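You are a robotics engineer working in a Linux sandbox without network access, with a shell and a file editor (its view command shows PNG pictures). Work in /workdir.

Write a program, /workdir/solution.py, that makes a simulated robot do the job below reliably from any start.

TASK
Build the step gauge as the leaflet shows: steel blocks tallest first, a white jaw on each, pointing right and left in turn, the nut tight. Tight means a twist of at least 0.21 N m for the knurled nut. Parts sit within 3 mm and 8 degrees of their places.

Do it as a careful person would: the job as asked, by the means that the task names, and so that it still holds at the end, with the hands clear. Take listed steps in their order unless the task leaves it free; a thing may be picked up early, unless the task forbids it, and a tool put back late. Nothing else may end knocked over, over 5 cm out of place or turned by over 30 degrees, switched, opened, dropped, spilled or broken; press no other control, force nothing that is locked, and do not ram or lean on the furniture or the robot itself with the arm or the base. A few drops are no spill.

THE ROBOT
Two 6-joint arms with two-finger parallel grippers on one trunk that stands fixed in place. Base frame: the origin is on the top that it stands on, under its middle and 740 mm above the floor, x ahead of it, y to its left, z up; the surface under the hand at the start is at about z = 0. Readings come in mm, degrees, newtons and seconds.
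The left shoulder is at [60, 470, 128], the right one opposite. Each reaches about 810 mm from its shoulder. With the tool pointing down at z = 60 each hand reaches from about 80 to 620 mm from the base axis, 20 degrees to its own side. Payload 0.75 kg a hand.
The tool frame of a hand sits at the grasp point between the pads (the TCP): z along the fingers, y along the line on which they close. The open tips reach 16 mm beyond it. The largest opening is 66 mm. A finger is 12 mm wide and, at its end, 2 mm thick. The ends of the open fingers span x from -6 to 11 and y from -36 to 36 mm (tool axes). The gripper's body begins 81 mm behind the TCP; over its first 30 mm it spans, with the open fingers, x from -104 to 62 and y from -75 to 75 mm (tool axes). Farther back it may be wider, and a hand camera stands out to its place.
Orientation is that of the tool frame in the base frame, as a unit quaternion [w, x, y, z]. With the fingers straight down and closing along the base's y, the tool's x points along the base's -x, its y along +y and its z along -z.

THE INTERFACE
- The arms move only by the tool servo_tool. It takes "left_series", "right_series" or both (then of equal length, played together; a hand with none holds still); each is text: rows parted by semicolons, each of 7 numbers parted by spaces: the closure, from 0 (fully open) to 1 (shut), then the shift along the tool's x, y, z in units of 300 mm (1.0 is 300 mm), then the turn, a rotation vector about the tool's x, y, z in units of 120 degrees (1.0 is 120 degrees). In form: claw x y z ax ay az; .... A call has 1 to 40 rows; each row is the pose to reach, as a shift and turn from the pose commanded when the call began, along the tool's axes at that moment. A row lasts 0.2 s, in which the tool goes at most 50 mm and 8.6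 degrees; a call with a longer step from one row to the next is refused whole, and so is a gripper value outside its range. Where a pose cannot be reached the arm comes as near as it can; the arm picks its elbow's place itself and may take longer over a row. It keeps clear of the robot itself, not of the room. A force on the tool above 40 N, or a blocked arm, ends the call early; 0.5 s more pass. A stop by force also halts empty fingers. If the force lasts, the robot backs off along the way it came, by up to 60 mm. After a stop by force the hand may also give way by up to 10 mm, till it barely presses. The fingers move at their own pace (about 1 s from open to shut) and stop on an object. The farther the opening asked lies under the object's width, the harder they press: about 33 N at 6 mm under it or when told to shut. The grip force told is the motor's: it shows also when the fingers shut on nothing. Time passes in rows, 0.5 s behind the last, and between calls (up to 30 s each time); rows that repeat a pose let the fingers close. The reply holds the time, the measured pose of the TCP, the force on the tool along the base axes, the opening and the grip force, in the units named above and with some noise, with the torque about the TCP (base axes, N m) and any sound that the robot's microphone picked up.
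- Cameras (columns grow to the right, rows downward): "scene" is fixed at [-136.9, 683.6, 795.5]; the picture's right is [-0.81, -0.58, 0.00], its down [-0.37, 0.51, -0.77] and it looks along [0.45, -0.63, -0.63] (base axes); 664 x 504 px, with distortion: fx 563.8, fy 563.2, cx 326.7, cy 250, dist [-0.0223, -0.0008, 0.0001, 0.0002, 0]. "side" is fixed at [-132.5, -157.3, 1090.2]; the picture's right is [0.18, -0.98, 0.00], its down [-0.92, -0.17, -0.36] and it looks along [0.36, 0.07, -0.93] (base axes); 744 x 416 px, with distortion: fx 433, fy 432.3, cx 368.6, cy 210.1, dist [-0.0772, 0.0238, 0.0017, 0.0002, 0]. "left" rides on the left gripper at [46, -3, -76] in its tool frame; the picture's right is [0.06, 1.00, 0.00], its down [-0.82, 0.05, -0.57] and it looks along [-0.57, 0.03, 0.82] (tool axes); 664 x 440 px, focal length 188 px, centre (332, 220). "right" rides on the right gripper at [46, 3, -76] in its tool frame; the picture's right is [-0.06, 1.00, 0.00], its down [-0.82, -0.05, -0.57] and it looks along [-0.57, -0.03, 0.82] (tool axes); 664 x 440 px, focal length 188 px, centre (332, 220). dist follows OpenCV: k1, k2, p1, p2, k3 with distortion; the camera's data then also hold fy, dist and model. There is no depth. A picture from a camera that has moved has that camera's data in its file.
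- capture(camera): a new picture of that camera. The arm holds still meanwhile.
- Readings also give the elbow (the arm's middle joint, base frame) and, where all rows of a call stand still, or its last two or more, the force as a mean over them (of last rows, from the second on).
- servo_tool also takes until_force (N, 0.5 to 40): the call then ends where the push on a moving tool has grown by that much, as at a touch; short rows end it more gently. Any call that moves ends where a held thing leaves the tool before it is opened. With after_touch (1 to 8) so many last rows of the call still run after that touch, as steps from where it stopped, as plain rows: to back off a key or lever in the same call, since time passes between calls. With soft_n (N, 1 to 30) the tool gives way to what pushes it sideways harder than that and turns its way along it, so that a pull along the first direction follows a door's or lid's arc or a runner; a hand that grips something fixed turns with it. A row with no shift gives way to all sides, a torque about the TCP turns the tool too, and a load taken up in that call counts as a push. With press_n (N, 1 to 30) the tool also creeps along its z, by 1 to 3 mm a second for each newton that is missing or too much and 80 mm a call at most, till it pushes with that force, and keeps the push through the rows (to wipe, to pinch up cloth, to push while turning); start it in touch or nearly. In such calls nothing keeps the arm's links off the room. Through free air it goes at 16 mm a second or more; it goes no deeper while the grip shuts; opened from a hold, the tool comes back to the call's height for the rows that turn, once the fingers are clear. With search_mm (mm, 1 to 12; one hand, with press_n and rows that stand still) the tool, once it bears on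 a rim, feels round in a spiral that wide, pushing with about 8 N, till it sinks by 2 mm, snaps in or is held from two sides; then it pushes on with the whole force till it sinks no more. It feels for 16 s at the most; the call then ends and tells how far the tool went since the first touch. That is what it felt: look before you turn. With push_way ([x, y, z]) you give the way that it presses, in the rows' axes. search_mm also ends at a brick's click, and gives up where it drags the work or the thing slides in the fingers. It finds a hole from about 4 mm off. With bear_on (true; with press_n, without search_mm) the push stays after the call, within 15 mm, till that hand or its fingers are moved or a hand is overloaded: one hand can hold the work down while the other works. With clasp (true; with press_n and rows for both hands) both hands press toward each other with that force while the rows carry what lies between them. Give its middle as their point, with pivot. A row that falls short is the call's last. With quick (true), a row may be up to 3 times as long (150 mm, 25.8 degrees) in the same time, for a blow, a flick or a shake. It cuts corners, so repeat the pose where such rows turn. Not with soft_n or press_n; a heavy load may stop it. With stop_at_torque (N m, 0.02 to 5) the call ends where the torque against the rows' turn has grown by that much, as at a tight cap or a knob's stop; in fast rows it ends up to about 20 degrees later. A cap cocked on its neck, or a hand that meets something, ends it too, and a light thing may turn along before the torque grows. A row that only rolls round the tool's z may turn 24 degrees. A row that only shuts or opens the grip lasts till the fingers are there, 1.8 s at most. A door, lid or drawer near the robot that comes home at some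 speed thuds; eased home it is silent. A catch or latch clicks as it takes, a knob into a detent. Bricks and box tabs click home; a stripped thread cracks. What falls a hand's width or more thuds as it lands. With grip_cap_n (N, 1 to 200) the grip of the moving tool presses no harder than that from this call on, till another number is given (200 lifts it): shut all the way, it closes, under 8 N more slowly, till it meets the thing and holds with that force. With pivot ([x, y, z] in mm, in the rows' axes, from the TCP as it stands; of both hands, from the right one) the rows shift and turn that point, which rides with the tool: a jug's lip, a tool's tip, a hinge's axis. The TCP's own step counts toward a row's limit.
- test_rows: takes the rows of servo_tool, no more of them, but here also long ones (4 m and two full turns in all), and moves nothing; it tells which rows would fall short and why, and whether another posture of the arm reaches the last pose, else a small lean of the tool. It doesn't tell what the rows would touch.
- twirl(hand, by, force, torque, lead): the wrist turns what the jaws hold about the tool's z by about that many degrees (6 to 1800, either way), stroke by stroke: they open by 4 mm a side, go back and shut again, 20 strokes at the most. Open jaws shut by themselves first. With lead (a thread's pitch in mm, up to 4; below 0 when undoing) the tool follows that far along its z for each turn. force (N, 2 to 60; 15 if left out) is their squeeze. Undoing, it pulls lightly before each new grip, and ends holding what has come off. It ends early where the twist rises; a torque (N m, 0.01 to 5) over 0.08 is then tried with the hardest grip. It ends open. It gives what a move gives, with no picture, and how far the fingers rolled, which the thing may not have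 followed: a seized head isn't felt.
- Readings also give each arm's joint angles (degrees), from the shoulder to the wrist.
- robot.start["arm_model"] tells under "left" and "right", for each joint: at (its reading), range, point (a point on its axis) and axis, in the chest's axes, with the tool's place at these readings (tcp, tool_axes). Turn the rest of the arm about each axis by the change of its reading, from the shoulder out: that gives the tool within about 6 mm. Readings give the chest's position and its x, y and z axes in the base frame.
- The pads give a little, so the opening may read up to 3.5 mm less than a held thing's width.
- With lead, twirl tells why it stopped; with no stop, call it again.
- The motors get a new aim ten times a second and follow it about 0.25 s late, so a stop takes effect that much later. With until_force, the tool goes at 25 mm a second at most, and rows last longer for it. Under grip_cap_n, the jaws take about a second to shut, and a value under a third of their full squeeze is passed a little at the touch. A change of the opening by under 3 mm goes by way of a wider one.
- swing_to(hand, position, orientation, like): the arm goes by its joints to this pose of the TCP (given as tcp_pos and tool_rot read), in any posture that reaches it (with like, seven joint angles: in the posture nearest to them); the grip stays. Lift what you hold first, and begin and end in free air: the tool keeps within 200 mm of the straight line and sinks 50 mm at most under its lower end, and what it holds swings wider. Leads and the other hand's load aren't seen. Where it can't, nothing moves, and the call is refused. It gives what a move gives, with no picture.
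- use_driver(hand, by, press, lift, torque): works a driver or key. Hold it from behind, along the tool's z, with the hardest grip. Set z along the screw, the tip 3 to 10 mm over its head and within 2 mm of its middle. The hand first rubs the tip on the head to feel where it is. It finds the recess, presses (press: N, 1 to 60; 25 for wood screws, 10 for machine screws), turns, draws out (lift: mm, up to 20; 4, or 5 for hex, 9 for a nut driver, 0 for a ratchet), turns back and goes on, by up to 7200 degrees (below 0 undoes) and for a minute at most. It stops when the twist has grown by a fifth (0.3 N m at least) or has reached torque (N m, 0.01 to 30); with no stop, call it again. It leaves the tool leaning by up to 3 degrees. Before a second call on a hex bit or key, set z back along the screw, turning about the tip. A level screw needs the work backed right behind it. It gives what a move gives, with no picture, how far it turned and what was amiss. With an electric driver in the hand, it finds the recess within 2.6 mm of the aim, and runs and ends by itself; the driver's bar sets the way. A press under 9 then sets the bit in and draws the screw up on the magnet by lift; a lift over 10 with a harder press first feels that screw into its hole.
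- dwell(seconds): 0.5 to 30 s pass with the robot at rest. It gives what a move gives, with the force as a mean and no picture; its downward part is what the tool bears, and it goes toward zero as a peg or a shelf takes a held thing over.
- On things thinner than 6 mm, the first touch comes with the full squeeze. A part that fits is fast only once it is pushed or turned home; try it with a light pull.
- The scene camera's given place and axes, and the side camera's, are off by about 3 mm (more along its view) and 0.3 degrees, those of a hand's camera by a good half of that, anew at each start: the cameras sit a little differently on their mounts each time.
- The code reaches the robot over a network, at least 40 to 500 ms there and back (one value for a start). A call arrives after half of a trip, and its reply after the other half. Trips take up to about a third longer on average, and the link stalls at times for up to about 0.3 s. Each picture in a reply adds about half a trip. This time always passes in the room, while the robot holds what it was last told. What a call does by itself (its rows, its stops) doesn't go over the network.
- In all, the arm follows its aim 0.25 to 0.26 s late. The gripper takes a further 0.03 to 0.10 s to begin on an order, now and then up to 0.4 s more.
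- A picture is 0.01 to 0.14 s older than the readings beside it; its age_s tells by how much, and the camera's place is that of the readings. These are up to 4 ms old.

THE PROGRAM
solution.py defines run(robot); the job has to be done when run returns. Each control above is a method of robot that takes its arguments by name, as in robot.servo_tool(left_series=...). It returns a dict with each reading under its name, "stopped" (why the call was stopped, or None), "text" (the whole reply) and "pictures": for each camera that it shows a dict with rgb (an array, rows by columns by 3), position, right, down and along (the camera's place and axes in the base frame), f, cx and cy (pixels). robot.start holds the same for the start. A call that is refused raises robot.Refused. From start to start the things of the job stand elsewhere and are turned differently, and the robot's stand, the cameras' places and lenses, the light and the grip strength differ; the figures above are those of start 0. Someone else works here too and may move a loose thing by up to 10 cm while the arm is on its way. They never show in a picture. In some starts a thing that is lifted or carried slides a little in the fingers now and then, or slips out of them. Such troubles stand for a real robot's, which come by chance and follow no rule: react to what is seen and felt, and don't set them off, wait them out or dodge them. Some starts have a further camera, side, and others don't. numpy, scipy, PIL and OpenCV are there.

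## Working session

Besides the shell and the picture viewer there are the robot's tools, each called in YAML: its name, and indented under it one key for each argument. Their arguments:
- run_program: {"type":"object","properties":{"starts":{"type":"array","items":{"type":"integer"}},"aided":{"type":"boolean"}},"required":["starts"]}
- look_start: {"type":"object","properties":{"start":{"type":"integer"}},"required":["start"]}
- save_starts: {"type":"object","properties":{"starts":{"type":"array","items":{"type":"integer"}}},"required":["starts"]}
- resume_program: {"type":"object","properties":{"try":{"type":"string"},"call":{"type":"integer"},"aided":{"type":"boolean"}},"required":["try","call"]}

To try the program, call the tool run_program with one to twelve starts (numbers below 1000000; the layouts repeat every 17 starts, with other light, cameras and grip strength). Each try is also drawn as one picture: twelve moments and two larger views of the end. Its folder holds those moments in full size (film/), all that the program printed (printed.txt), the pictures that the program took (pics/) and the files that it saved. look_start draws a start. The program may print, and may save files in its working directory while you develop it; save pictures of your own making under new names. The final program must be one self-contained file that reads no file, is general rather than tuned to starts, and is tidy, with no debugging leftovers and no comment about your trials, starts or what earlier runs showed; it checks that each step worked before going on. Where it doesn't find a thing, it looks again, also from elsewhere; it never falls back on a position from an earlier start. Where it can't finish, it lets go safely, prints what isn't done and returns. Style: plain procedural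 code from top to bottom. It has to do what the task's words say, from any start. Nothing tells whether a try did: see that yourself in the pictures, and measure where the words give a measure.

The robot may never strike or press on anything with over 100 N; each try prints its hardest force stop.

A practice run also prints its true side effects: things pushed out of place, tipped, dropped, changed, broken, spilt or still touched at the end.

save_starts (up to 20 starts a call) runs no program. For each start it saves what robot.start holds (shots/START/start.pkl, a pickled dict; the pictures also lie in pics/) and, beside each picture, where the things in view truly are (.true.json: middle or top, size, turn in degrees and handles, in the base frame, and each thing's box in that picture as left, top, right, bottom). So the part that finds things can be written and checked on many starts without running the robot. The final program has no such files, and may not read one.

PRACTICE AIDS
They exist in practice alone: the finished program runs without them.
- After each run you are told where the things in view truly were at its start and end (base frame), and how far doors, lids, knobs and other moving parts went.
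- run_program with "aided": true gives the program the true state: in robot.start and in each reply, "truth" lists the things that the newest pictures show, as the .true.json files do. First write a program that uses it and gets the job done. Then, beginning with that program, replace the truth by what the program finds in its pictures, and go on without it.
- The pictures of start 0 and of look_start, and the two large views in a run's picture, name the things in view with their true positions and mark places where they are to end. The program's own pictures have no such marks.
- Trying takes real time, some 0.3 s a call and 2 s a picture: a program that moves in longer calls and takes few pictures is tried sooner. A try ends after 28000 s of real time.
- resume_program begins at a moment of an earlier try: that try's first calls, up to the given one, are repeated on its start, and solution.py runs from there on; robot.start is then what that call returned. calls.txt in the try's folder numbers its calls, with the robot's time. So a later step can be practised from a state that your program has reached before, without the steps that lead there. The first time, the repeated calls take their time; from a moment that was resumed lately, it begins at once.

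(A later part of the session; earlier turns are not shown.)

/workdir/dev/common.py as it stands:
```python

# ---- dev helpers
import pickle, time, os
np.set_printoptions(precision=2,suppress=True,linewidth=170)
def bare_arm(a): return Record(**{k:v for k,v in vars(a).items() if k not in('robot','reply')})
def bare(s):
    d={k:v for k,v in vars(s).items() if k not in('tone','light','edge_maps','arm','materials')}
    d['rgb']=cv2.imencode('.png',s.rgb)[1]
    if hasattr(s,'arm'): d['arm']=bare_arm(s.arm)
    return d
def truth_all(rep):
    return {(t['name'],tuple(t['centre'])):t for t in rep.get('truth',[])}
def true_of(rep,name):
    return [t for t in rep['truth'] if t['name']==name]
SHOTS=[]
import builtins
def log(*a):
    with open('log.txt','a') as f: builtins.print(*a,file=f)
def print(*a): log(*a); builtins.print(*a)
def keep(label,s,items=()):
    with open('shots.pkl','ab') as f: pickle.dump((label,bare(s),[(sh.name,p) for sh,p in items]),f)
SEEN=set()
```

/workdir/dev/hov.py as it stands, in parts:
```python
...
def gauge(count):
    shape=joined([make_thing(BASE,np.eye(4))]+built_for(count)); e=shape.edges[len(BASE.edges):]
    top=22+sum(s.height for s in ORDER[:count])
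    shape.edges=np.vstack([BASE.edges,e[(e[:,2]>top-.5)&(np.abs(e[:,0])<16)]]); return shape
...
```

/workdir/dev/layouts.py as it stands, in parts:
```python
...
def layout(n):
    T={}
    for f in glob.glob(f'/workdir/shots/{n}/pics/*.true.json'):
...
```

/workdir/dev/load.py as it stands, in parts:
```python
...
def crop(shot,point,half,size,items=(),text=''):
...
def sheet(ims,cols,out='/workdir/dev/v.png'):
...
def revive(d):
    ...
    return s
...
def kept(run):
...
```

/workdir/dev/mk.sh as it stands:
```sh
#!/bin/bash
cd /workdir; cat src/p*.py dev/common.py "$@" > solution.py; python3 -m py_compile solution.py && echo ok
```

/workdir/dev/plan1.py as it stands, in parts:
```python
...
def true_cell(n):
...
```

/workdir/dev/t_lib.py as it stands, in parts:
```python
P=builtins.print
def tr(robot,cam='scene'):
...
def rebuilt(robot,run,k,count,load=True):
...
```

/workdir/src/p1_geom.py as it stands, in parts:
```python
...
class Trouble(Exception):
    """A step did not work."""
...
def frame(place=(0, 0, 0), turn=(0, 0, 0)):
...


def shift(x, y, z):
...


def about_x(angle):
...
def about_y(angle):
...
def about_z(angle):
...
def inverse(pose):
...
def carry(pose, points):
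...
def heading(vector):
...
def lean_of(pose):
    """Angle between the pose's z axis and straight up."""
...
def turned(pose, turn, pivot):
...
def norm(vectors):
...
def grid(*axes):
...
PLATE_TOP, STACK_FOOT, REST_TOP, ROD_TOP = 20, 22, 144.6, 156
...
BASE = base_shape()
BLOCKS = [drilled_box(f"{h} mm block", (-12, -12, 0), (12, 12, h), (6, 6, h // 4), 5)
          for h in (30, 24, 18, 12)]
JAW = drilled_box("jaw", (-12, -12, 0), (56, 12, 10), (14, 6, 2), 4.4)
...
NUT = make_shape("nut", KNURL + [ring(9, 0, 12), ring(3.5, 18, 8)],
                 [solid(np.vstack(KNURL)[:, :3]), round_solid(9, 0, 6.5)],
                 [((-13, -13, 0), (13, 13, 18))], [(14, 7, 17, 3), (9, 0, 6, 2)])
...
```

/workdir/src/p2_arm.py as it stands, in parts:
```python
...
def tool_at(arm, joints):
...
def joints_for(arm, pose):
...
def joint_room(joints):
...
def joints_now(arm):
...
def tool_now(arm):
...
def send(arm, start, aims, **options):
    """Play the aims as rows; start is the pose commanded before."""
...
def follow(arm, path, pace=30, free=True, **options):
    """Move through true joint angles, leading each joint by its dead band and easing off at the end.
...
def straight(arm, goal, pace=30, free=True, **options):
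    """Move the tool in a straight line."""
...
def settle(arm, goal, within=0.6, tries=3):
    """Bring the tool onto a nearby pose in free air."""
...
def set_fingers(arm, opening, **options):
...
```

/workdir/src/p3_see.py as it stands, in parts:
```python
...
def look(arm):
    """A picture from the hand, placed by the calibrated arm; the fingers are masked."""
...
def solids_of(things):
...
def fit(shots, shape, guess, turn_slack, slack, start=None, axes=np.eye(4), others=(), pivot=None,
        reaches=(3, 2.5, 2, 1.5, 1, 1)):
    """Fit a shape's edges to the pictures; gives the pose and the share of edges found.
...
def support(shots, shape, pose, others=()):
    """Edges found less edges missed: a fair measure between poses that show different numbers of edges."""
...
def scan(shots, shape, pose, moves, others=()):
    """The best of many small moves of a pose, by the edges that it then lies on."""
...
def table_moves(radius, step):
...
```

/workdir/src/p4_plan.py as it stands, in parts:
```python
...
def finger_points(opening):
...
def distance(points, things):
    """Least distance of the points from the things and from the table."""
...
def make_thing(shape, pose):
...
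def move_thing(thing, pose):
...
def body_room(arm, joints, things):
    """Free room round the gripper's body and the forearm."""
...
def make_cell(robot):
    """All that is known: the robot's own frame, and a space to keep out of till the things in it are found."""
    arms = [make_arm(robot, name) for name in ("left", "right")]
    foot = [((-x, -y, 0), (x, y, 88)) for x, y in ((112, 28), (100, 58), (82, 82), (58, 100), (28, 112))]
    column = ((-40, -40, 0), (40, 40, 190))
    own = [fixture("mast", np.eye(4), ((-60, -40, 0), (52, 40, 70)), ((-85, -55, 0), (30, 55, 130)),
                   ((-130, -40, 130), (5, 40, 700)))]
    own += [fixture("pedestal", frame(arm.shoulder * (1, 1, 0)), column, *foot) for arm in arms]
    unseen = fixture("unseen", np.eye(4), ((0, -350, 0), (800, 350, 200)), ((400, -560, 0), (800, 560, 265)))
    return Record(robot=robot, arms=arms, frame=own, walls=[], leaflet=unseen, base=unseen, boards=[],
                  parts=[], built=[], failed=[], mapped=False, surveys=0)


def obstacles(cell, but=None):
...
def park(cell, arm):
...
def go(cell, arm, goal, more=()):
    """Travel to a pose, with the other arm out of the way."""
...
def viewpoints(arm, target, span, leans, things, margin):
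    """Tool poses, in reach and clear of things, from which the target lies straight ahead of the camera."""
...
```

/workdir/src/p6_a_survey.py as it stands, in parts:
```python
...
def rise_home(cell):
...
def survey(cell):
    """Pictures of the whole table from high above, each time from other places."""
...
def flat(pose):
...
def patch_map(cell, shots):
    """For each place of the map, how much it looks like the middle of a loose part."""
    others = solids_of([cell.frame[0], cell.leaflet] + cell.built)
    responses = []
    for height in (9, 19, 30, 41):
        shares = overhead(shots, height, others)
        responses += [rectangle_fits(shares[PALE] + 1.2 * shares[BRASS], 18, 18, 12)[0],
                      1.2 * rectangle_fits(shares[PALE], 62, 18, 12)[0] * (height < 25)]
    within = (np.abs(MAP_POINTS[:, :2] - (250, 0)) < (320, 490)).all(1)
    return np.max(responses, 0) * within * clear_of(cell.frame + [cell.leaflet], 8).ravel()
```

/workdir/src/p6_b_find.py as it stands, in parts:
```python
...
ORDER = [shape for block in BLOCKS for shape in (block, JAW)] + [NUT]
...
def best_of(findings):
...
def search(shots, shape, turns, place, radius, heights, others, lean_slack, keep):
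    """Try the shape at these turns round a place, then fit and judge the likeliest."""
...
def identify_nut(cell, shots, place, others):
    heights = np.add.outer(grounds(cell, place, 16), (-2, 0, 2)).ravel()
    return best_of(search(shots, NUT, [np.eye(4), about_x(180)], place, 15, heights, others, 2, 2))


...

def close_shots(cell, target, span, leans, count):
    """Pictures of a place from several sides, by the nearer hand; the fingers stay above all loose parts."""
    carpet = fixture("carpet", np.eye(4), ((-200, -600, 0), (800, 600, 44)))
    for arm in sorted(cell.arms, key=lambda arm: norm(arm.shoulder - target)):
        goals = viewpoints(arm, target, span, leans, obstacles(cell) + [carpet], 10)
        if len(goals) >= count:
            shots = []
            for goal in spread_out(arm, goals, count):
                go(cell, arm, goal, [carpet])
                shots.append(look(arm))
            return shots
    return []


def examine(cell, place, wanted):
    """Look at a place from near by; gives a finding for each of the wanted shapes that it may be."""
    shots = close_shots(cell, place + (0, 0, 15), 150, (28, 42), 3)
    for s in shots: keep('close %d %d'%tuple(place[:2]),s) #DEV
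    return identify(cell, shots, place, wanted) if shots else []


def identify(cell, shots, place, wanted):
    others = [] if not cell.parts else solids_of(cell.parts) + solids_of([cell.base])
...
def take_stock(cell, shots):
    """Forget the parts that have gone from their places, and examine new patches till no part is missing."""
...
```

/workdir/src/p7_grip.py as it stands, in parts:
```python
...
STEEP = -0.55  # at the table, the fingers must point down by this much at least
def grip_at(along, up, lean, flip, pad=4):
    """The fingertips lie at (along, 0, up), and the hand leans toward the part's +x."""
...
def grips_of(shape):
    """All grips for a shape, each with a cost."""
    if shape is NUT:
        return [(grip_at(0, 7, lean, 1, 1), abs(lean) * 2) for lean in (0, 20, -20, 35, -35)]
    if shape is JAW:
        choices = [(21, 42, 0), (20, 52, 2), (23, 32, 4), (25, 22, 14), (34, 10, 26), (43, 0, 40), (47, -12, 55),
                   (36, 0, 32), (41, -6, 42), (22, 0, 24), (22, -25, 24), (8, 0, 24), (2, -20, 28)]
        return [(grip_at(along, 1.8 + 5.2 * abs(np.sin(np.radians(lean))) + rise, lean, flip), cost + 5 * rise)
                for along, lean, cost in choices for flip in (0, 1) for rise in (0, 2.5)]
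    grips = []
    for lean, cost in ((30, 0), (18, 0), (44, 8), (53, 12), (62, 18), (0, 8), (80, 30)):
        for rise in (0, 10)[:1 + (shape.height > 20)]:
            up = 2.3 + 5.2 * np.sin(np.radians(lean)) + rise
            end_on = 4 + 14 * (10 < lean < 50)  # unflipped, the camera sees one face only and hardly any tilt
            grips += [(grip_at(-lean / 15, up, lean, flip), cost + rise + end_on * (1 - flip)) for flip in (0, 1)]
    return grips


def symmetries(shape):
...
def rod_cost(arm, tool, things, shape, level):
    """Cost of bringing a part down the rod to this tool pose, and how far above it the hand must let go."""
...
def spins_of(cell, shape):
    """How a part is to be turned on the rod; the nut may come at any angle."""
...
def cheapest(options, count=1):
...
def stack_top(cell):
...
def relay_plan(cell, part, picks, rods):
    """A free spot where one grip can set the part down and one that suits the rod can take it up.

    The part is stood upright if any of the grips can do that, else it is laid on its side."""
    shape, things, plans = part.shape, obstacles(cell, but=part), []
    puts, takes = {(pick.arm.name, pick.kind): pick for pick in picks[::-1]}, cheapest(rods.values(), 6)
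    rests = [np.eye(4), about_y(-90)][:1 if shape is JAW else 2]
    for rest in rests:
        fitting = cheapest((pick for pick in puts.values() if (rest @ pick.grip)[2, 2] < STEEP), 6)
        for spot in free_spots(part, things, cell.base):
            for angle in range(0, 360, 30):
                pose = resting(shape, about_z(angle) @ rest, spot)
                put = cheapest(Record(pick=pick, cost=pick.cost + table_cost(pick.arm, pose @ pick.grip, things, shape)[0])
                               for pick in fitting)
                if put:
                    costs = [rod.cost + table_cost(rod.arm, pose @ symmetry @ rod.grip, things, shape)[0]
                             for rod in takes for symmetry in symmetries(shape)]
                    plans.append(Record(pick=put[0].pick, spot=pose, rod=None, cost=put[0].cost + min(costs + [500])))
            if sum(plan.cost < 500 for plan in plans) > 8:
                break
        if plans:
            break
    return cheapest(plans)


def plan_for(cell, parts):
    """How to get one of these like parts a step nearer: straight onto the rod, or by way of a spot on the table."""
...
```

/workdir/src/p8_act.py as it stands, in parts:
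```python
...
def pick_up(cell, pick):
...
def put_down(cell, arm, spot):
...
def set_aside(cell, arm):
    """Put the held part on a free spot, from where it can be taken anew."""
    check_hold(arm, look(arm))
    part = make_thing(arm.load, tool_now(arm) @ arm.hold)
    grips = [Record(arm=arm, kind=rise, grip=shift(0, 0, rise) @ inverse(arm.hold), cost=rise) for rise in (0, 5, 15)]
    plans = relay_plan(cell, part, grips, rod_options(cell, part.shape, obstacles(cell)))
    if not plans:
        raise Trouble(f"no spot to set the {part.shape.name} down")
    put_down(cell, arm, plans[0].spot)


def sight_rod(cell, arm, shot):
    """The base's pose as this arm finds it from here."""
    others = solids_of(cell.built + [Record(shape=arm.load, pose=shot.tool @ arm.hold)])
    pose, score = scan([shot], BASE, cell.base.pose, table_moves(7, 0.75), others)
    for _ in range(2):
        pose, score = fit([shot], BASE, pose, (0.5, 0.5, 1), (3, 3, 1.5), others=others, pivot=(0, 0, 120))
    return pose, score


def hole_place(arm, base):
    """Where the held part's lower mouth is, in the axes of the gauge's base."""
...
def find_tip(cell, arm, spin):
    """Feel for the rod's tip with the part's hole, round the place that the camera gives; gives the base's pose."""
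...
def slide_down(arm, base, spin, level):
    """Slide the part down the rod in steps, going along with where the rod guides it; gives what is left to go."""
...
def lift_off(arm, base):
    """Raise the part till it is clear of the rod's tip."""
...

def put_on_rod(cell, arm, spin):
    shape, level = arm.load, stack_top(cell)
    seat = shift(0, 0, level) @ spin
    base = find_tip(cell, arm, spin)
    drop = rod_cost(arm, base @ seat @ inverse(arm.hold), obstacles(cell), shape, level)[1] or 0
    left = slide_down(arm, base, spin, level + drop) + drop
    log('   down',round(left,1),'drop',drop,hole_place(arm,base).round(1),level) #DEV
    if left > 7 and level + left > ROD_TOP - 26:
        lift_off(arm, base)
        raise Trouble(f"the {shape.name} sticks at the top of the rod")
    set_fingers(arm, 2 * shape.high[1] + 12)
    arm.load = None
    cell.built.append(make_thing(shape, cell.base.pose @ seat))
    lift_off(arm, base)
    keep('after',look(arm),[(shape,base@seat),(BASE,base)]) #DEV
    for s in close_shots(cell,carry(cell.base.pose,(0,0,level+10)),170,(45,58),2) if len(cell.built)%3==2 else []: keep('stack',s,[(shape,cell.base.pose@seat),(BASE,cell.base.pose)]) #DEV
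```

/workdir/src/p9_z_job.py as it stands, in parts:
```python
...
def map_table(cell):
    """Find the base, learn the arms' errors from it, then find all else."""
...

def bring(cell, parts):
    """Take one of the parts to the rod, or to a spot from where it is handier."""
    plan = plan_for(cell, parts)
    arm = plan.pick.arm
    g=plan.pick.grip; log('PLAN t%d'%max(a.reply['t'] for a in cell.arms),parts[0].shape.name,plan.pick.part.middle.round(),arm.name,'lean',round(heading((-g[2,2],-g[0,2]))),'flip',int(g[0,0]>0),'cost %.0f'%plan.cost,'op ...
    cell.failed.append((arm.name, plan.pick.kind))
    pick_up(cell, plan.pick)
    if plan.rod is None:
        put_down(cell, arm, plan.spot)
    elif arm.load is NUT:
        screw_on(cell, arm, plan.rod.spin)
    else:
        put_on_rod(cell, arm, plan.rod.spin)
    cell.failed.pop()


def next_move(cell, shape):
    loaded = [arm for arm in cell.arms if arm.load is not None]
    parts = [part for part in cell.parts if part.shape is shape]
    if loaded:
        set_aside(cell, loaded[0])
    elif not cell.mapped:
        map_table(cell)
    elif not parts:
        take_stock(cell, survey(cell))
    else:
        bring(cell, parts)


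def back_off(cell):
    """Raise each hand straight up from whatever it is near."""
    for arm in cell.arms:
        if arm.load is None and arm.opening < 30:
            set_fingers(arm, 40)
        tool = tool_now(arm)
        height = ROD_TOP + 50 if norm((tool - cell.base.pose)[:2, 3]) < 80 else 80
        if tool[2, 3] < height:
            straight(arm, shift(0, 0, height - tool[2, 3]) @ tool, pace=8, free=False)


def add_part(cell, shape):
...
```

```bash
cd /workdir; cat > src/p9_nut.py <<'E'


# ---------------------------------------------------------------- the nut

TIGHT, ENOUGH = 0.33, 0.27  # N m at the wrist, aimed for and least: the 0.21 asked for, plus the wrist's friction
ROLL_END = 152
NUT_TOP = ROD_TOP + 15


def roll_to(arm, angle):
    """Roll the wrist alone."""
    by = angle - arm.read[5]
    count = int(abs(by) / 22) + 1
    rows = [about_z(by * (k + 1) / count) for k in range(count)]
    send(arm, np.eye(4), rows + rows[-1:] * 2)
    arm.goal = arm.read


def turn_nut(arm, nut, by, **options):
    """Turn the held nut clockwise about its own axis."""
    tool, arm.goal = tool_now(arm), arm.read
    angles = np.linspace(0, by, int(abs(by) / 18) + 2)[1:]
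    path = [joints_for(arm, turned(tool, (0, 0, -angle), nut[:3, 3])) for angle in angles]
    return follow(arm, path, free=False, **options)


def can_turn_on(arm, nut, least_width):
    """The wrist has room left, the nut isn't creeping out of the pads, and the hand isn't dragging the gauge."""
    drift = norm((tool_now(arm) @ arm.hold - nut)[:2, 3])
    return arm.read[5] < ROLL_END - 8 and arm.width > least_width and drift < 3


def run_down(arm, nut):
    """One stroke; True if the nut still runs freely."""
    least_width = arm.width - 0.8
    while can_turn_on(arm, nut, least_width):
        if not turn_nut(arm, nut, min(76, ROLL_END - arm.read[5]), stop_at_torque=0.1):
            log('     stop J6 %.0f'%arm.read[5],arm.reply[arm.name+'_moment'][2],arm.reply['stopped']) #DEV
            return False
        log('     J6 %.0f'%arm.read[5],(tool_now(arm)@arm.hold-nut)[:3,3].round(1),arm.width,arm.reply[arm.name+'_moment'][2],arm.reply[arm.name+'_force']) #DEV
    return True


def draw_tight(arm, nut):
    """Turn on in small steps; gives the highest twist that two of them in a row have met."""
    least_width, twists, best = arm.width - 1.5, [0], 0
    while best < TIGHT and len(twists) < 18 and sum(twist > 0.24 for twist in twists) < 7:
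        if not can_turn_on(arm, nut, least_width):
            break
        turn_nut(arm, nut, 6)
        twists.append(arm.reply[arm.name + "_moment"][2])
        best = max(best, np.mean(twists[-2:]))
    log('   twists',twists[1:],'J6 %.0f'%arm.read[5],(tool_now(arm)@arm.hold-nut)[:3,3].round(1),arm.width) #DEV
    turn_nut(arm, nut, -2)
    return best


def over_nut(arm, nut, height, roll=None):
    """The hand upright, with the middle of the pads over the nut and the fingertips at this height."""
    tool = shift(*nut[:2, 3], 0) @ grip_at(0, height, 0, 1)
    roll = joints_now(arm)[5] if roll is None else roll
    return turned(tool, (0, 0, joints_for(arm, tool)[5] - roll), nut[:3, 3])


def let_go_of_nut(arm, nut):
    set_fingers(arm, 50)
    straight(arm, over_nut(arm, nut, NUT_TOP + 5), pace=8)


def sight_nut(arm, nut):
    """Roll back over the nut, with two pictures on the way; gives its pose, or None if it isn't there."""
    shots, steps = [], np.arange(-12, 12.1, 1.5)
    for angle in (90 - ROLL_END, -ROLL_END):
        roll_to(arm, angle)
        shots.append(look(arm))
    start, _ = scan(shots, NUT, nut, grid(steps, steps, range(-6, 7, 2)))
    pose, score = fit(shots, NUT, start, 0.5, 4, reaches=(4, 3, 2, 1.5, 1, 1))
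    log('   nut %.2f'%score,(pose-nut)[:2,3].round(1),'z %.1f'%pose[2,3],'t',arm.reply['t']); [keep('nut',s,[(NUT,pose),(NUT,nut)]) for s in shots] #DEV
    return frame(pose[:3, 3]) if score > 0.5 else None


def take_hold_of_nut(arm, nut):
    tool = over_nut(arm, nut, nut[2, 3] + 6)
    straight(arm, over_nut(arm, nut, NUT_TOP + 3), pace=8)
    straight(arm, tool, pace=6)
    settle(arm, tool, within=1.3)
    set_fingers(arm, 0)
    arm.hold = inverse(tool_now(arm)) @ nut
    log('     hold',arm.hold[:3,3].round(1),arm.width) #DEV
    if not 23 < arm.width < 30:
        raise Trouble("the fingers have missed the nut")


def spin_for_roll(cell, arm, roll):
    """How to turn the held nut over the rod so that the wrist stands near this roll."""
    def cost(spin):
        tool = cell.base.pose @ shift(0, 0, ROD_TOP) @ spin @ inverse(arm.hold)
        return abs(joints_for(arm, tool)[5] - roll) + rod_cost(arm, tool, obstacles(cell), NUT, ROD_TOP)[0]

    return min(symmetries(NUT), key=cost)


def is_fast(arm):
    """Try the held thing with a light pull."""
    tool = tool_now(arm)
    straight(arm, shift(0, 0, 7) @ tool, pace=3)
    rise = (tool_now(arm) - tool)[2, 3]
    log('   pull %.1f'%rise,arm.reply[arm.name+'_force']) #DEV
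    if rise < 3:
        straight(arm, tool, pace=4, free=False)
    return rise < 3


def start_nut(cell, arm):
    """Set the nut on the rod's tip and turn it till the thread has taken it."""
    for roll in (-100, -10, -55):
        base = find_tip(cell, arm, spin_for_roll(cell, arm, roll))
        nut = frame((tool_now(arm) @ arm.hold)[:3, 3])
        run_down(arm, nut)
        if is_fast(arm):
            arm.load, cell.turner = None, arm
            cell.built.append(make_thing(NUT, nut))
            let_go_of_nut(arm, nut)
            return
        lift_off(arm, base)
    raise Trouble("the thread does not take the nut")


def tighten(cell):
    """Run the nut down stroke by stroke, then draw it tight."""
    arm, nut, runs_freely = cell.turner, cell.built[-1], True
    set_fingers(arm, 50)
    if norm((tool_now(arm) - over_nut(arm, nut.pose, NUT_TOP + 5))[:3, 3]) > 8:
        go(cell, arm, over_nut(arm, nut.pose, NUT_TOP + 5, 0))
    for _ in range(14):
        pose = sight_nut(arm, nut.pose)
        if pose is None:
            cell.mapped = False
            raise Trouble("the nut is not to be seen on the rod")
        move_thing(nut, pose)
        is_down = pose[2, 3] < SEAT + 3.5
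        take_hold_of_nut(arm, pose)
        if runs_freely or not is_down:
            runs_freely = run_down(arm, pose)
        if is_down and not runs_freely:
            cell.twist = max(cell.twist, draw_tight(arm, pose))
            runs_freely = cell.twist < 0.15
        let_go_of_nut(arm, pose)
        if cell.twist >= ENOUGH:
            return
    raise Trouble("the nut does not come tight")
E
cat > /tmp/sweep.py <<'E'
exec(open('/workdir/dev/plan1.py').read().split("if __name__")[0])
for n in range(17):
    cell=true_cell(n); nutp=[p for p in cell.parts if p.shape is NUT]; cell.parts=[]
    for shape in ORDER[:8]: cell.built.append(make_thing(shape,cell.base.pose@shift(0,0,stack_top(cell))@spins_of(cell,shape)[0]))
    nut=cell.base.pose@shift(0,0,146); out=[]
    for arm in cell.arms:
        js=[joints_for(arm,over_nut(arm,nut,152,r)) for r in range(-152,153,19)]
        out.append('%s room %.0f body %.0f fing %.1f'%(arm.name,min(joint_room(j*[1,1,1,1,1,0]) for j in js),min(body_room(arm,j,obstacles(cell)) for j in js),min(distance(carry(tool_at(arm,j),finger_points(w)),obstacles(cell)) for j in js for w in (27,50))))
    print(n,cell.base.pose[:2,3],out,[ (p.middle,round(lean_of(p.pose))) for p in nutp],[t['tilt'] for t in layout(n) if 'nut' in t['name']])
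E
OMP_NUM_THREADS=1 python3 /tmp/sweep.py; OMP_NUM_THREADS=1 python3 dev/plan1.py 12
```

```text
0 [249. -37.] ['left room 6 body 79 fing 0.6', 'right room 33 body 79 fing 0.6'] [(array([ 246., -401.,    9.]), 0)] [0]
1 [192.  52.] ['left room 37 body 77 fing 0.6', 'right room 8 body 76 fing 0.6'] [(array([ 433., -291.,    9.]), 0)] [0]
2 [236.  18.] ['left room 31 body 79 fing 0.7', 'right room 21 body 79 fing 0.7'] [(array([  26., -229.,    9.]), 0)] [0]
3 [112. 134.] ['left room 43 body 33 fing 0.6', 'right room -16 body 8 fing -0.6'] [(array([ 203., -276.,    9.]), 0)] [0]
4 [151.  50.] ['left room 38 body 36 fing 0.6', 'right room 16 body 36 fing 0.6'] [(array([ 370., -322.,    9.]), 0)] [0]
5 [265. 110.] ['left room 39 body 79 fing 0.6', 'right room -16 body 61 fing -4.8'] [(array([ 153., -149.,    9.]), 0)] [0]
6 [211. -17.] ['left room 26 body 79 fing 0.6', 'right room 32 body 79 fing 0.6'] [(array([ 113., -157.,    9.]), 0)] [0]
7 [274. 139.] ['left room 40 body 79 fing 0.7', 'right room -16 body 54 fing -2.0'] [(array([ 349., -232.,    9.]), 0)] [0]
8 [149.  83.] ['left room 40 body 40 fing 0.6', 'right room -16 body 40 fing -2.6'] [(array([ 223., -287.,    9.]), 0)] [0]
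9 [314. 107.] ['left room 36 body 79 fing 0.6', 'right room -16 body 57 fing 5.6'] [(array([ 188., -175.,    9.]), 0)] [0]
10 [236. -27.] ['left room 16 body 79 fing 0.7', 'right room 32 body 79 fing 0.6'] [(array([ 284., -402.,    9.]), 0)] [0]
11 [217.  40.] ['left room 35 body 79 fing 0.6', 'right room 12 body 79 fing 0.9'] [(array([ 341., -319.,    9.]), 0)] [0]
12 [186.  -9.] ['left room 30 body 70 fing 0.6', 'right room 32 body 70 fing 0.7'] [(array([ 112., -331.,    9.]), 0)] [0]
13 [330.  92.] ['left room 34 body 79 fing 0.7', 'right room -16 body 59 fing 0.1'] [(array([ 363., -225.,    9.]), 0)] [0]
14 [254. 108.] ['left room 39 body 79 fing 0.7', 'right room -16 body 62 fing -4.9'] [(array([ 261., -283.,    9.]), 0)] [0]
15 [338. -53.] ['left room -16 body 68 fing -5.2', 'right room 29 body 79 fing 0.7'] [(array([ 251., -403.,    9.]), 0)] [0]
16 [132.  44.] ['left room 37 body 17 fing 0.9', 'right room 21 body 16 fing 0.6'] [(array([ 197., -314.,    9.]), 0)] [0]
12 30 l30/1d0:19 | ja l22/1d0:32 | 24 l30/1d0:17 | ja r32/1d0:13 | 18 l18/1d0:11 | ja l42/1d0:23 | 12 l18/1d0:10 | ja r22/1d0:22 | nu r-35/1 r0/1d0:8 27s
```

```bash
cd /workdir; sed -i 's/pose\[2, 3\] < SEAT + 3.5/pose[2, 3] < NUT_SEAT + 3.5/; s/^NUT_TOP = ROD_TOP + 15/NUT_TOP = ROD_TOP + 15\nNUT_SEAT = STACK_FOOT + sum(shape.height for shape in ORDER[:-1])/' src/p9_nut.py; cat > /tmp/st.py <<'E'
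exec(open('/workdir/dev/load.py').read())
S={s.name:s for s in BLOCKS+[JAW,NUT,BASE]}
ims=[]
for k,(label,d,items) in enumerate(kept('032_start56')):
    if label in('stack','after'):
        s=revive(d); ims.append(crop(s,carry(items[0][1],(0,0,10)),60,300,[(S[n],p) for n,p in items[:1]],'%d %s'%(k,label)))
sheet(ims,5)
E
python3 /tmp/st.py
```

```text
(no output)
```

View /workdir/dev/v.png

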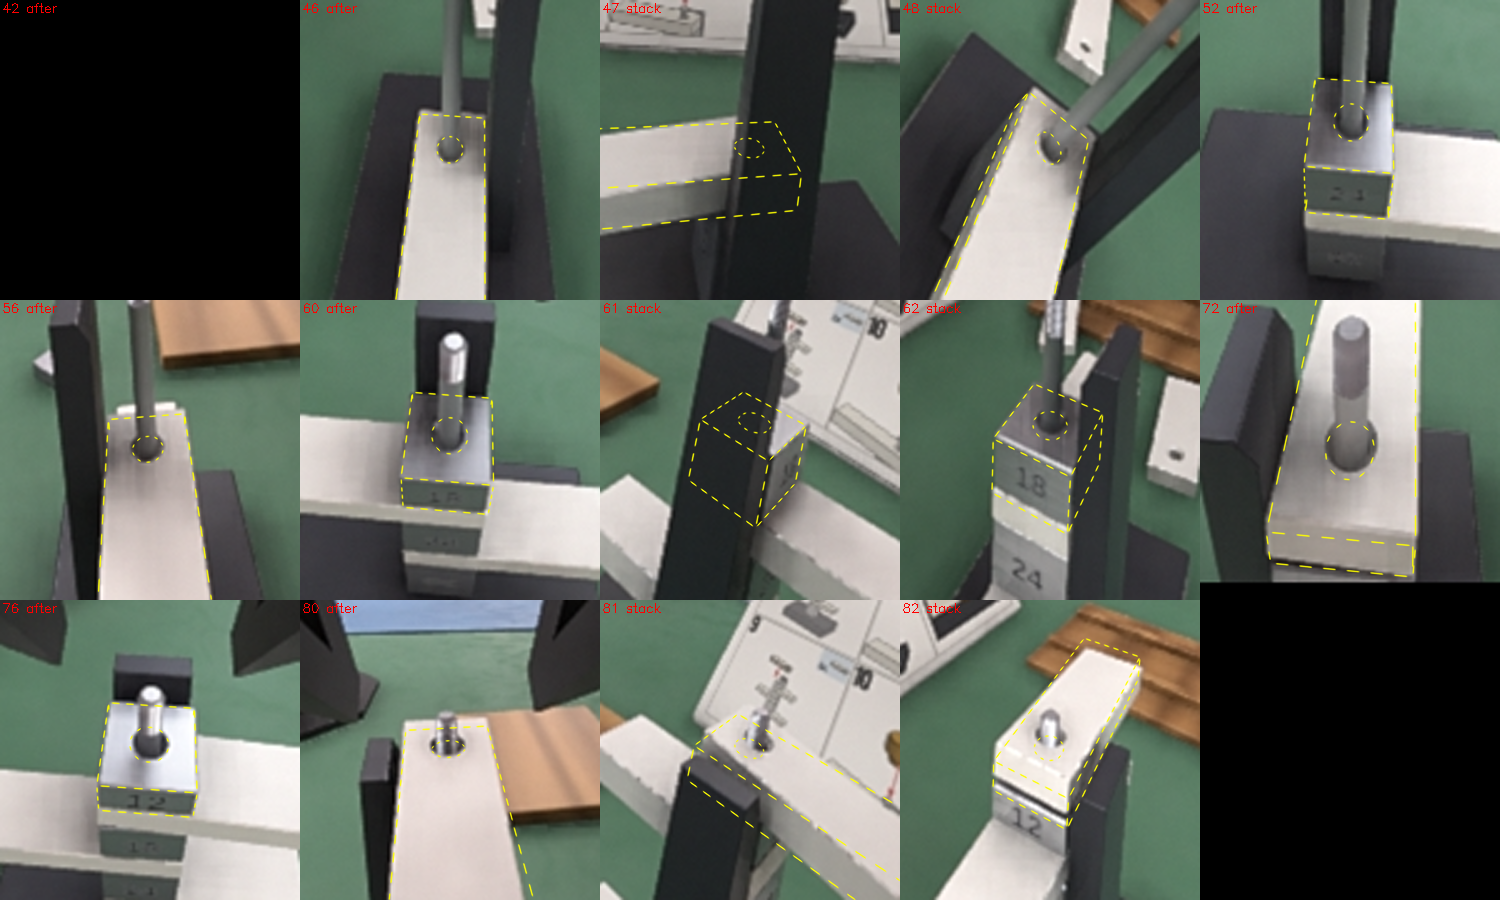

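```bash
cd /workdir; cat > dev/stk.py <<'E'
exec(open('/workdir/dev/load.py').read())
S={s.name:s for s in BLOCKS+[JAW,NUT,BASE]}
def cell_for(base,count):
    cell=Record(built=[],base=make_thing(BASE,base))
    for shape in ORDER[:count]: cell.built.append(make_thing(shape,base@shift(0,0,stack_top(cell))@spins_of(cell,shape)[0]))
    return cell
def scene_merit(shot, things):
    return sum(support([shot], thing.shape, thing.pose, solids_of([other for other in things if other is not thing])) for thing in things)
def gain(cell, shot, shape):
    level=stack_top(cell)
    seat=cell.base.pose@shift(0,0,level)@spins_of(cell,shape)[0]
    others=solids_of(cell.built+[Record(shape=shape,pose=seat)])
    base,_=scan([shot],BASE,cell.base.pose,table_moves(7,.75),others)
    base,sc=fit([shot],BASE,base,(.5,.5,1),(3,3,1.5),others=others,pivot=(0,0,level))
    move=base@inverse(cell.base.pose)
    things=[Record(shape=t.shape,pose=move@t.pose) for t in [cell.base]+cell.built]
    out=[]
    for rise in (0,):
        pose,score=fit([shot],shape,shift(0,0,rise)@move@seat,2,1.2,others=solids_of(things),reaches=(3,2,1.5,1))
        out.append((scene_merit(shot,things+[Record(shape=shape,pose=pose)])-scene_merit(shot,things),score))
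    return max(out),sc
if __name__=='__main__':
  for n in (54,56,58,59,62,66,69,70):
    count=0; row=[]
    for k,(label,d,items) in enumerate(kept('032_start%d'%n)):
        if label=='after': count+=1
        if label in('stack','after'):
            s=revive(d); base=flat(items[1][1]); eye=carry(inverse(base),s.pose[:3,3])
            if label=='stack' and eye[1]>0: continue
            a=gain(cell_for(base,count-1),s,ORDER[count-1]); b=gain(cell_for(base,count),s,ORDER[count])
            row.append('%s%d %.0f(%.2f)/%.0f(%.2f)'%(label[0],count,*a[0],*b[0]))
    print(n,' '.join(row))
E
OMP_NUM_THREADS=1 python3 dev/stk.py
```

```text
54 a1 30(0.86)/-15(0.34) a2 26(0.79)/-6(0.52) s2 36(0.86)/-8(0.40) a3 26(0.83)/-17(0.29) a4 48(0.83)/-18(0.43) a5 24(0.85)/-19(0.34) s5 26(0.88)/-17(0.22) a6 50(0.77)/-10(0.42) a7 24(0.85)/-27(0.28) a8 43(0.69)/-20(0.29) s8 43(0.78)/-19(0.21)
56 a1 0(0.00)/-3(0.18) a2 23(0.87)/-9(0.42) s2 32(0.87)/-7(0.37) a3 28(0.85)/-13(0.20) a4 39(0.85)/-14(0.39) a5 22(0.85)/-15(0.32) a6 48(0.85)/4(0.53) a7 23(0.86)/-15(0.38) a8 51(0.74)/-16(0.17)
58 a1 22(0.80)/-14(0.30) a2 26(0.90)/-6(0.46) a3 21(0.79)/-22(0.28) a4 41(0.76)/-8(0.48) a5 23(0.85)/-6(0.44) a6 44(0.84)/-12(0.40) a7 22(0.83)/-18(0.30) a8 46(0.71)/-15(0.25)
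59 a1 25(0.75)/-13(0.29) a2 25(0.91)/-10(0.45) s2 29(0.66)/-5(0.35) a3 21(0.77)/-16(0.24) a4 45(0.77)/-19(0.32) a5 19(0.78)/-15(0.29) a6 43(0.74)/-9(0.43) a7 25(0.83)/-15(0.36) a8 51(0.72)/-10(0.34)
62 a1 25(0.78)/-12(0.34) a2 24(0.87)/-11(0.40) a3 22(0.84)/-21(0.30) a4 42(0.79)/-14(0.45) a5 21(0.86)/-23(0.32) s5 26(0.85)/-21(0.29) a6 52(0.83)/-8(0.45) a7 25(0.88)/-10(0.36) a8 44(0.73)/-19(0.24) s8 41(0.88)/-10(0.31)
66 a1 6(0.75)/2(0.48) a2 19(0.91)/-6(0.59) s2 42(0.88)/-6(0.34) a3 26(0.83)/-22(0.18) a4 38(0.76)/-15(0.41) a5 26(0.83)/-13(0.27) s5 29(0.81)/-14(0.24) s5 32(0.83)/-11(0.36) a6 34(0.86)/-3(0.56) a7 18(0.83)/-22(0.19) a8 46(0.70)/1(0.33) s8 39(0.78)/-20(0.23) s8 39(0.86)/-13(0.17)
69 a1 30(0.90)/-16(0.38) a2 28(0.88)/-2(0.57) s2 44(0.88)/-8(0.31) s2 43(0.90)/-5(0.39) a3 22(0.89)/-21(0.29) a4 43(0.77)/-9(0.51) a5 18(0.85)/-21(0.32) s5 20(0.82)/-13(0.28) a6 38(0.77)/-9(0.44) a7 20(0.82)/-21(0.24) a8 45(0.75)/-14(0.35) s8 42(0.86)/-9(0.23)
70 a1 27(0.81)/-17(0.30) a2 28(0.86)/-6(0.50) a3 27(0.84)/-22(0.25) a4 47(0.75)/-13(0.42) a5 26(0.86)/-8(0.43) a6 45(0.66)/-10(0.36) a7 25(0.86)/-24(0.23) a8 49(0.67)/-13(0.32)
```

```bash
cd /workdir; python3 - <<'E'
def sub(p,old,new):
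    s=open(p).read(); assert s.count(old)==1,(p,old,s.count(old)); open(p,'w').write(s.replace(old,new))
def cut(p,a,b,new):
    s=open(p).read(); i=s.index(a); j=s.index(b,i) if b else len(s); open(p,'w').write(s[:i]+new+s[j:])
cut('src/p8_act.py','def put_on_rod',None,'''def put_on_rod(cell, arm, spin):
    shape, level = arm.load, stack_top(cell)
    base = find_tip(cell, arm, spin)
    tool = base @ shift(0, 0, level) @ spin @ inverse(arm.hold)
    drop = rod_cost(arm, tool, obstacles(cell), shape, level)[1] or 0
    left = slide_down(arm, base, spin, level + drop) + drop
    log('   down',round(left,1),'drop',drop,hole_place(arm,base).round(1),level) #DEV
    if left > 7 and level + left > ROD_TOP - 26:
        lift_off(arm, base)
        raise Trouble(f"the {shape.name} sticks at the top of the rod")
    set_fingers(arm, 2 * shape.high[1] + 12)
    arm.load = None
    lift_off(arm, base)


def merit_of(shot, things):
    return sum(support([shot], thing.shape, thing.pose, solids_of(things[:k] + things[k + 1:]))
               for k, thing in enumerate(things))


def signs_of(cell, shot, part, rises):
    """How much better a picture fits the gauge with the part, at these heights over its place, than without."""
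    base, _ = sight_rod(cell, shot, part)
    move, gains = base @ inverse(cell.base.pose), []
    things = [make_thing(thing.shape, move @ thing.pose) for thing in [cell.base] + cell.built]
    for rise in rises:
        pose, _ = fit([shot], part.shape, shift(0, 0, rise) @ move @ part.pose, 2, 1.2, others=solids_of(things),
                      reaches=(3, 2, 1.5, 1))
        gains.append(merit_of(shot, things + [make_thing(part.shape, pose)]))
    return np.array(gains) - merit_of(shot, things)


def check_stack(cell, shape):
    """Count the part as built in if it is seen on the rod: from where the hand is, or else from the front.

    One that has stopped short of its place counts too, as the next part pushes it down."""
    level, shot = stack_top(cell), look(cell.placer)
    part = make_thing(shape, cell.base.pose @ shift(0, 0, level) @ spins_of(cell, shape)[0])
    signs = signs_of(cell, shot, part, (0, 5))
    keep('after',shot,[(shape,part.pose),(BASE,cell.base.pose)]); log('   signs',signs.round()) #DEV
    if signs.max() < 14:
        shots = close_shots(cell, part.middle, 170, (35, 48, 60), 2, toward=-cell.base.pose[:3, 1])
        signs = np.mean([signs_of(cell, shot, part, range(0, ROD_TOP - level - 3, 5)) for shot in shots or [shot]], 0)
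        [keep('stack',s,[(shape,part.pose),(BASE,cell.base.pose)]) for s in shots]; log('   signs',len(shots),signs.round()) #DEV
    cell.unchecked = False
    if signs.max() < 11:
        raise Trouble(f"the {shape.name} is not on the rod")
    cell.built.append(part)
    cell.failed = []
''')
sub('src/p8_act.py','''def sight_rod(cell, arm, shot):
    """The base's pose as this arm finds it from here."""
    others = solids_of(cell.built + [Record(shape=arm.load, pose=shot.tool @ arm.hold)])''','''def sight_rod(cell, shot, part):
    """The base's pose as a hand finds it from here, looking past this part."""
    others = solids_of(cell.built + [part])''')
sub('src/p8_act.py','sight_rod(cell, arm, shot)','sight_rod(cell, shot, make_thing(arm.load, shot.tool @ arm.hold))')
sub('src/p8_act.py','''    put_down(cell, arm, plans[0].spot)
''','''    put_down(cell, arm, plans[0].spot)
    cell.unchecked = False
''')
sub('src/p6_b_find.py','def close_shots(cell, target, span, leans, count):','def close_shots(cell, target, span, leans, count, toward=(0, 0, 1)):')
sub('src/p6_b_find.py','''        goals = viewpoints(arm, target, span, leans, obstacles(cell) + [carpet], 10)
''','''        goals = [goal for goal in viewpoints(arm, target, span, leans, obstacles(cell) + [carpet], 10)
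                 if ((goal @ arm.camera)[:3, 3] - target) @ toward > 30]
''')
sub('src/p6_b_find.py','''    shots = close_shots(cell, place + (0, 0, 15), 150, (28, 42), 3)
''','''    try:
        shots = close_shots(cell, place + (0, 0, 15), 150, (28, 42), 3)
    except Trouble as trouble:
        print(f"Passing over a place: {trouble}.")
        return []
''')
sub('src/p6_b_find.py','''    return best_of(search(shots, NUT, [np.eye(4), about_x(180)], place, 15, heights, others, 2, 2))
''','''    standing, lying = [np.eye(4), about_x(180)], [about_z(a) @ about_y(-90) for a in range(0, 360, 12)]
    findings = [finding for turns in (standing, lying)
                for finding in search(shots, NUT, turns, place, 15, heights, others, 2, 2)]
    log('      nut',[(round(f.merit),round(f.score,2),round(lean_of(f.pose))) for f in findings]) #DEV
    return best_of(findings)
''')
sub('src/p6_a_survey.py','(250, 0)) < (320, 490)','(265, 0)) < (305, 490)')
sub('src/p4_plan.py','parts=[], built=[], failed=[], mapped=False, surveys=0)','parts=[], built=[], failed=[], mapped=False, surveys=0, placer=None, unchecked=False, twist=0)')
sub('src/p7_grip.py','''        return [(grip_at(0, 7, lean, 1, 1), abs(lean) * 2) for lean in (0, 20, -20, 35, -35)]
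''','''        standing = [(grip_at(0, 7, lean, 1, 1), abs(lean) * 2) for lean in (0, 20, -20, 35, -35)]
        fallen = ((-4, 9, 50), (-5, 12, 90), (-3, 11.5, 135))
        return standing + [(grip_at(*choice, flip), 60 + choice[2] / 3) for choice in fallen for flip in (1, 0)]
''')
sub('src/p7_grip.py','''        fitting = cheapest((pick for pick in puts.values() if (rest @ pick.grip)[2, 2] < STEEP), 6)
''','''        fitting = cheapest((pick for pick in puts.values() if (rest @ pick.grip)[2, 2] < STEEP), 6)
        if rest[2, 2] < 0.5:
            takes += [Record(arm=arm, grip=grip, cost=cost + 60) for arm in cell.arms for grip, cost in grips_of(shape)
                      if max(grip[2, 2], (rest @ grip)[2, 2]) < STEEP]
''')
cut('src/p9_nut.py','def start_nut',None,'''def start_nut(cell, arm):
    """Set the nut on the rod's tip and turn it till the thread has taken it."""
    for roll in (-100, -10, -55):
        base = find_tip(cell, arm, spin_for_roll(cell, arm, roll))
        nut = frame((tool_now(arm) @ arm.hold)[:3, 3])
        run_down(arm, nut)
        if is_fast(arm):
            arm.load = None
            let_go_of_nut(arm, nut)
            return
        lift_off(arm, base)
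    raise Trouble("the thread does not take the nut")


def work_nut(cell):
    """One stroke: look at the nut, take hold, run it down or draw it tight, and let go."""
    arm, nut = cell.placer, cell.built[-1]
    if norm((tool_now(arm) - over_nut(arm, nut.pose, NUT_TOP + 5))[:3, 3]) > 12:
        set_fingers(arm, 50)
        go(cell, arm, over_nut(arm, nut.pose, NUT_TOP + 5, 0))
    pose = sight_nut(arm, nut.pose)
    if pose is None:
        cell.built.pop()
        cell.unchecked, cell.twist = True, 0
        raise Trouble("the nut is not to be seen from above")
    move_thing(nut, pose)
    take_hold_of_nut(arm, pose)
    is_snug = cell.twist > 0.15 or not run_down(arm, pose)
    if is_snug and pose[2, 3] < NUT_SEAT + 3.5:
        cell.twist = max(cell.twist, draw_tight(arm, pose))
    let_go_of_nut(arm, pose)
''')
cut('src/p9_z_job.py','def bring',None,'''def bring(cell, parts):
    """Take one of the parts to the rod, or to a spot from where it is handier."""
    plan = plan_for(cell, parts)
    arm = plan.pick.arm
    g=plan.pick.grip; log('PLAN t%d'%max(a.reply['t'] for a in cell.arms),parts[0].shape.name,plan.pick.part.middle.round(),arm.name,'lean',round(heading((-g[2,2],-g[0,2]))),'flip',int(g[0,0]>0),'cost %.0f'%plan.cost,'open',plan.pick.opening,'relay %s'%plan.spot[:2,3].round() if plan.rod is None else 'drop %d'%plan.rod.drop) #DEV
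    cell.failed.append((arm.name, plan.pick.kind))
    pick_up(cell, plan.pick)
    cell.placer, cell.unchecked = arm, plan.rod is not None
    if plan.rod is None:
        put_down(cell, arm, plan.spot)
    elif arm.load is NUT:
        start_nut(cell, arm)
    else:
        put_on_rod(cell, arm, plan.rod.spin)
    cell.failed.pop()


def next_move(cell):
    shape = ORDER[len(cell.built)] if len(cell.built) < len(ORDER) else None
    loaded = [arm for arm in cell.arms if arm.load is not None]
    parts = [part for part in cell.parts if part.shape is shape]
    if loaded:
        set_aside(cell, loaded[0])
    elif not cell.mapped:
        map_table(cell)
    elif shape is None:
        work_nut(cell)
    elif cell.unchecked:
        check_stack(cell, shape)
    elif not parts:
        take_stock(cell, survey(cell))
    else:
        bring(cell, parts)


def back_off(cell):
    """Raise each hand straight up from whatever it is near."""
    for arm in cell.arms:
        if arm.load is None and arm.opening < 30:
            set_fingers(arm, 40)
        tool = tool_now(arm)
        height = ROD_TOP + 50 if norm((tool - cell.base.pose)[:2, 3]) < 80 else 80
        if tool[2, 3] < height:
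            straight(arm, shift(0, 0, height - tool[2, 3]) @ tool, pace=8, free=False)


def build(cell):
    """Work on till the nut is tight; after a step that fails, go on from how things then stand."""
    moves = [0] * (len(ORDER) + 1)
    while cell.twist < ENOUGH:
        moves[len(cell.built)] += 1
        if max(moves) > 22:
            raise Trouble("no try gets any further")
        try:
            next_move(cell)
        except (Trouble, cell.robot.Refused) as trouble:
            print(f"Trying again: {trouble}.")
            back_off(cell)


def clear_hands(cell):
    for arm in cell.arms:
        if arm.load is not None:
            set_aside(cell, arm)
        park(cell, arm)


def run(robot):
    cell = make_cell(robot)
    try:
        rise_home(cell)
        build(cell)
    except (Trouble, robot.Refused) as trouble:
        print(f"Stopped: {trouble}.")
    try:
        clear_hands(cell)
    except (Trouble, robot.Refused) as trouble:
        print(f"The hands are not back: {trouble}.")
    if len(cell.built) < len(ORDER):
        print("Not put on: " + ", ".join(shape.name for shape in ORDER[len(cell.built):]) + ".")
    elif cell.twist < ENOUGH:
        print(f"The nut may not be tight: the wrist felt only {cell.twist:.2f} N m.")
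    else:
        print(f"The step gauge is built; the wrist felt {cell.twist:.2f} N m at the nut.")
    log('END t%d cpu %d'%(max(a.reply['t'] for a in cell.arms),time.process_time())) #DEV
''')
E
cat > dev/t_66.py <<'E'
log=P
def run(robot):
    cell,arm=rebuilt(robot,'032_start66',87,8)
    P(tr(robot)); lift_off(arm,cell.base.pose)
    cell.placer,cell.unchecked=arm,True
    start_nut(cell,arm); P(tr(robot))
    build(cell); P(tr(robot),cell.twist)
E
dev/mk.sh dev/t_lib.py dev/t_66.py
```

```text
ok
```

resume_program:
  try: "runs/032_start66"
  call: 625
  aided: true

```text
start 66: the program ran to its end; ended at 1735 s after 162 calls; force stops 0; side effects: none; picture: runs/041_start66/film.png
truly, at the start (base frame, mm): step gauge base middle [338.0, -53.0, 78.0], turned 39.0 degrees; thirty millimetre block middle [283.0, 182.0, 27.0], turned -159.0 degrees; ceramic jaw middle [227.0, -284.0, 9.0], turned 52.0 degrees; twenty-four millimetre block middle [350.0, 320.0, 12.0], turned -148.0 degrees; ceramic jaw middle [296.0, -153.0, 5.0], turned 180.0 degrees; eighteen millimetre block middle [401.0, 350.0, 9.0], turned -44.0 degrees; ceramic jaw middle [382.0, -263.0, 21.0], turned -74.0 degrees; twelve millimetre block middle [228.0, 244.0, 18.0], turned -161.0 degrees; ceramic jaw middle [424.0, -220.0, 21.0], turned -82.0 degrees; knurled nut middle [251.0, -403.0, 9.0], turned -102.0 degrees; jaw board middle [358.0, -270.0, 8.0], turned -74.0 degrees; block board middle [255.0, 205.0, 6.0], turned -93.0 degrees
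truly, at the end (base frame, mm): step gauge base middle [339.0, -52.0, 78.0], turned 39.0 degrees; thirty millimetre block middle [339.0, -52.0, 37.0], turned -141.0 degrees; ceramic jaw middle [356.0, -39.0, 119.0], turned 39.0 degrees; ceramic jaw middle [321.0, -65.0, 141.0], turned -144.0 degrees; eighteen millimetre block middle [339.0, -52.0, 105.0], turned 128.0 degrees; ceramic jaw middle [321.0, -65.0, 91.0], turned -143.0 degrees; ceramic jaw middle [356.0, -39.0, 57.0], turned 39.0 degrees; knurled nut middle [339.0, -52.0, 155.0], turned -35.0 degrees; jaw board middle [358.0, -270.0, 8.0], turned -74.0 degrees; block board middle [255.0, 205.0, 6.0], turned -93.0 degrees; step gauge leaflet middle [632.0, 83.0, 133.0], turned -78.0 degrees
01 [-2.1, -3.8, -6.3]
     J6 153 [-0.2  0.2 -0.4] 26.3 0.08 [3.9, 3.5, 3.1]
   pull 0.2 [0.4, -0.6, -12.9]
base [338. -53.  78.] y39 t0.0  nut [338. -53. 160.] y95 t0.0
   signs [34. 37.]
   nut 0.79 [-0.2  0.7] z 153.0 t 1478.3
     hold [ 4.2  0.  21.1] 26.5
     J6 -76 [-0.2 -0.8 -0.4] 26.5 0.0 [0.9, -0.2, 0.5]
     J6 -0 [-0.9 -0.6 -0.5] 26.3 0.05 [-4.7, -6.4, -2.3]
     J6 75 [-0.8 -0.  -0.9] 26.3 0.04 [-5.4, -7.9, -3.2]
     J6 152 [-0.4  0.4 -0.9] 26.3 0.0 [-5.3, -9.0, -3.2]
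   nut 0.81 [-0. -0.] z 151.9 t 1514.0
     hold [ 2.9  0.1 22.4] 26.4
     J6 -76 [-0.2 -0.3 -0.2] 26.4 -0.01 [-1.0, -1.5, -1.1]
     J6 -0 [-0.5 -0.2 -0.4] 26.4 0.01 [3.9, 5.1, 6.3]
     J6 75 [-0.6  0.3 -0.8] 26.3 0.04 [0.7, -0.7, 0.1]
     J6 152 [-0.3  0.5 -1. ] 26.3 0.05 [2.0, 1.6, 3.7]
   nut 0.80 [0.1 0.4] z 151.0 t 1554.9
     hold [ 4.1 -0.1 20.9] 26.2
     J6 -76 [-0.2 -0.8 -0.6] 26.4 -0.01 [1.2, 2.1, 1.1]
     J6 -1 [-0.9 -0.9 -0.4] 26.2 0.05 [-2.9, -5.8, 0.0]
     J6 75 [-0.9 -0.1 -0.9] 26.2 0.12 [0.9, 0.1, 3.2]
     J6 151 [-0.5  0.3 -0.9] 26.2 0.03 [-3.7, -6.0, -0.2]
   nut 0.78 [ 0.1 -0. ] z 150.5 t 1590.2
     hold [ 4.6  0.2 21.2] 26.5
     J6 -76 [-0.3 -0.6 -0.5] 26.5 0.04 [2.7, 4.2, 6.4]
     J6 -1 [-0.9 -0.4 -0.7] 26.2 0.0 [-1.9, -3.0, 0.3]
     J6 75 [-0.6  0.4 -0.7] 26.2 0.05 [-2.9, -3.2, -0.8]
     J6 151 [ 0.   0.4 -0.6] 26.2 0.04 [-0.9, -2.7, -0.2]
   nut 0.77 [0.2 0.2] z 149.7 t 1629.2
     hold [ 4.   0.2 21.8] 26.7
     J6 -76 [-0.6 -0.6 -0.4] 26.7 -0.02 [2.6, 3.5, 0.5]
     J6 -1 [-1.  -0.3 -0.8] 26.4 0.05 [3.6, 5.6, 5.5]
     J6 75 [-0.8  0.2 -0.8] 26.4 0.04 [2.3, 2.6, 5.0]
     J6 151 [-0.4  0.2 -1.1] 26.4 0.06 [-2.3, -3.4, 0.1]
   nut 0.77 [0.  0.1] z 148.8 t 1664.4
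     hold [ 3.7 -0.1 21.8] 26.4
     J6 -76 [-0.1 -0.7 -0. ] 26.4 0.04 [-4.0, -6.9, -2.0]
     J6 -1 [-0.8 -0.6 -0.7] 26.4 -0.03 [1.1, -0.2, -0.1]
     J6 75 [-0.9  0.  -0.6] 26.5 0.05 [-0.7, -3.4, 0.4]
     J6 151 [-0.6  0.3 -1.1] 26.5 0.08 [-6.3, -9.8, -2.0]
   nut 0.77 [ 0. -0.] z 148.1 t 1701.0
     hold [ 3.9  0.4 19.8] 26.7
TEXT 1711.7 ['stopped in row 14 (right hand): the torque grew by the amount asked; the commanded pose is now the measured one']
     stop J6 -90 -0.08 stopped in row 14 (right hand): the torque grew by the amount asked; the commanded pose is now the measured one
   twists [0.06, 0.12, 0.1, 0.12, 0.07, 0.1, 0.18, 0.24, 0.23, 0.29, 0.28, 0.33, 0.35] J6 -15 [-0.7  0.5 -0.5] 26.6
base [339. -52.  78.] y39 t0.0  nut [339. -52. 155.] y-35 t0.0 0.33999999999999997
```

```bash
cd /workdir; sed -i 's/NUT_SEAT + 3.5/NUT_SEAT + 4.5/' src/p9_nut.py; dev/mk.sh; cp solution.py dev/full_042.py
```

```text
ok
```

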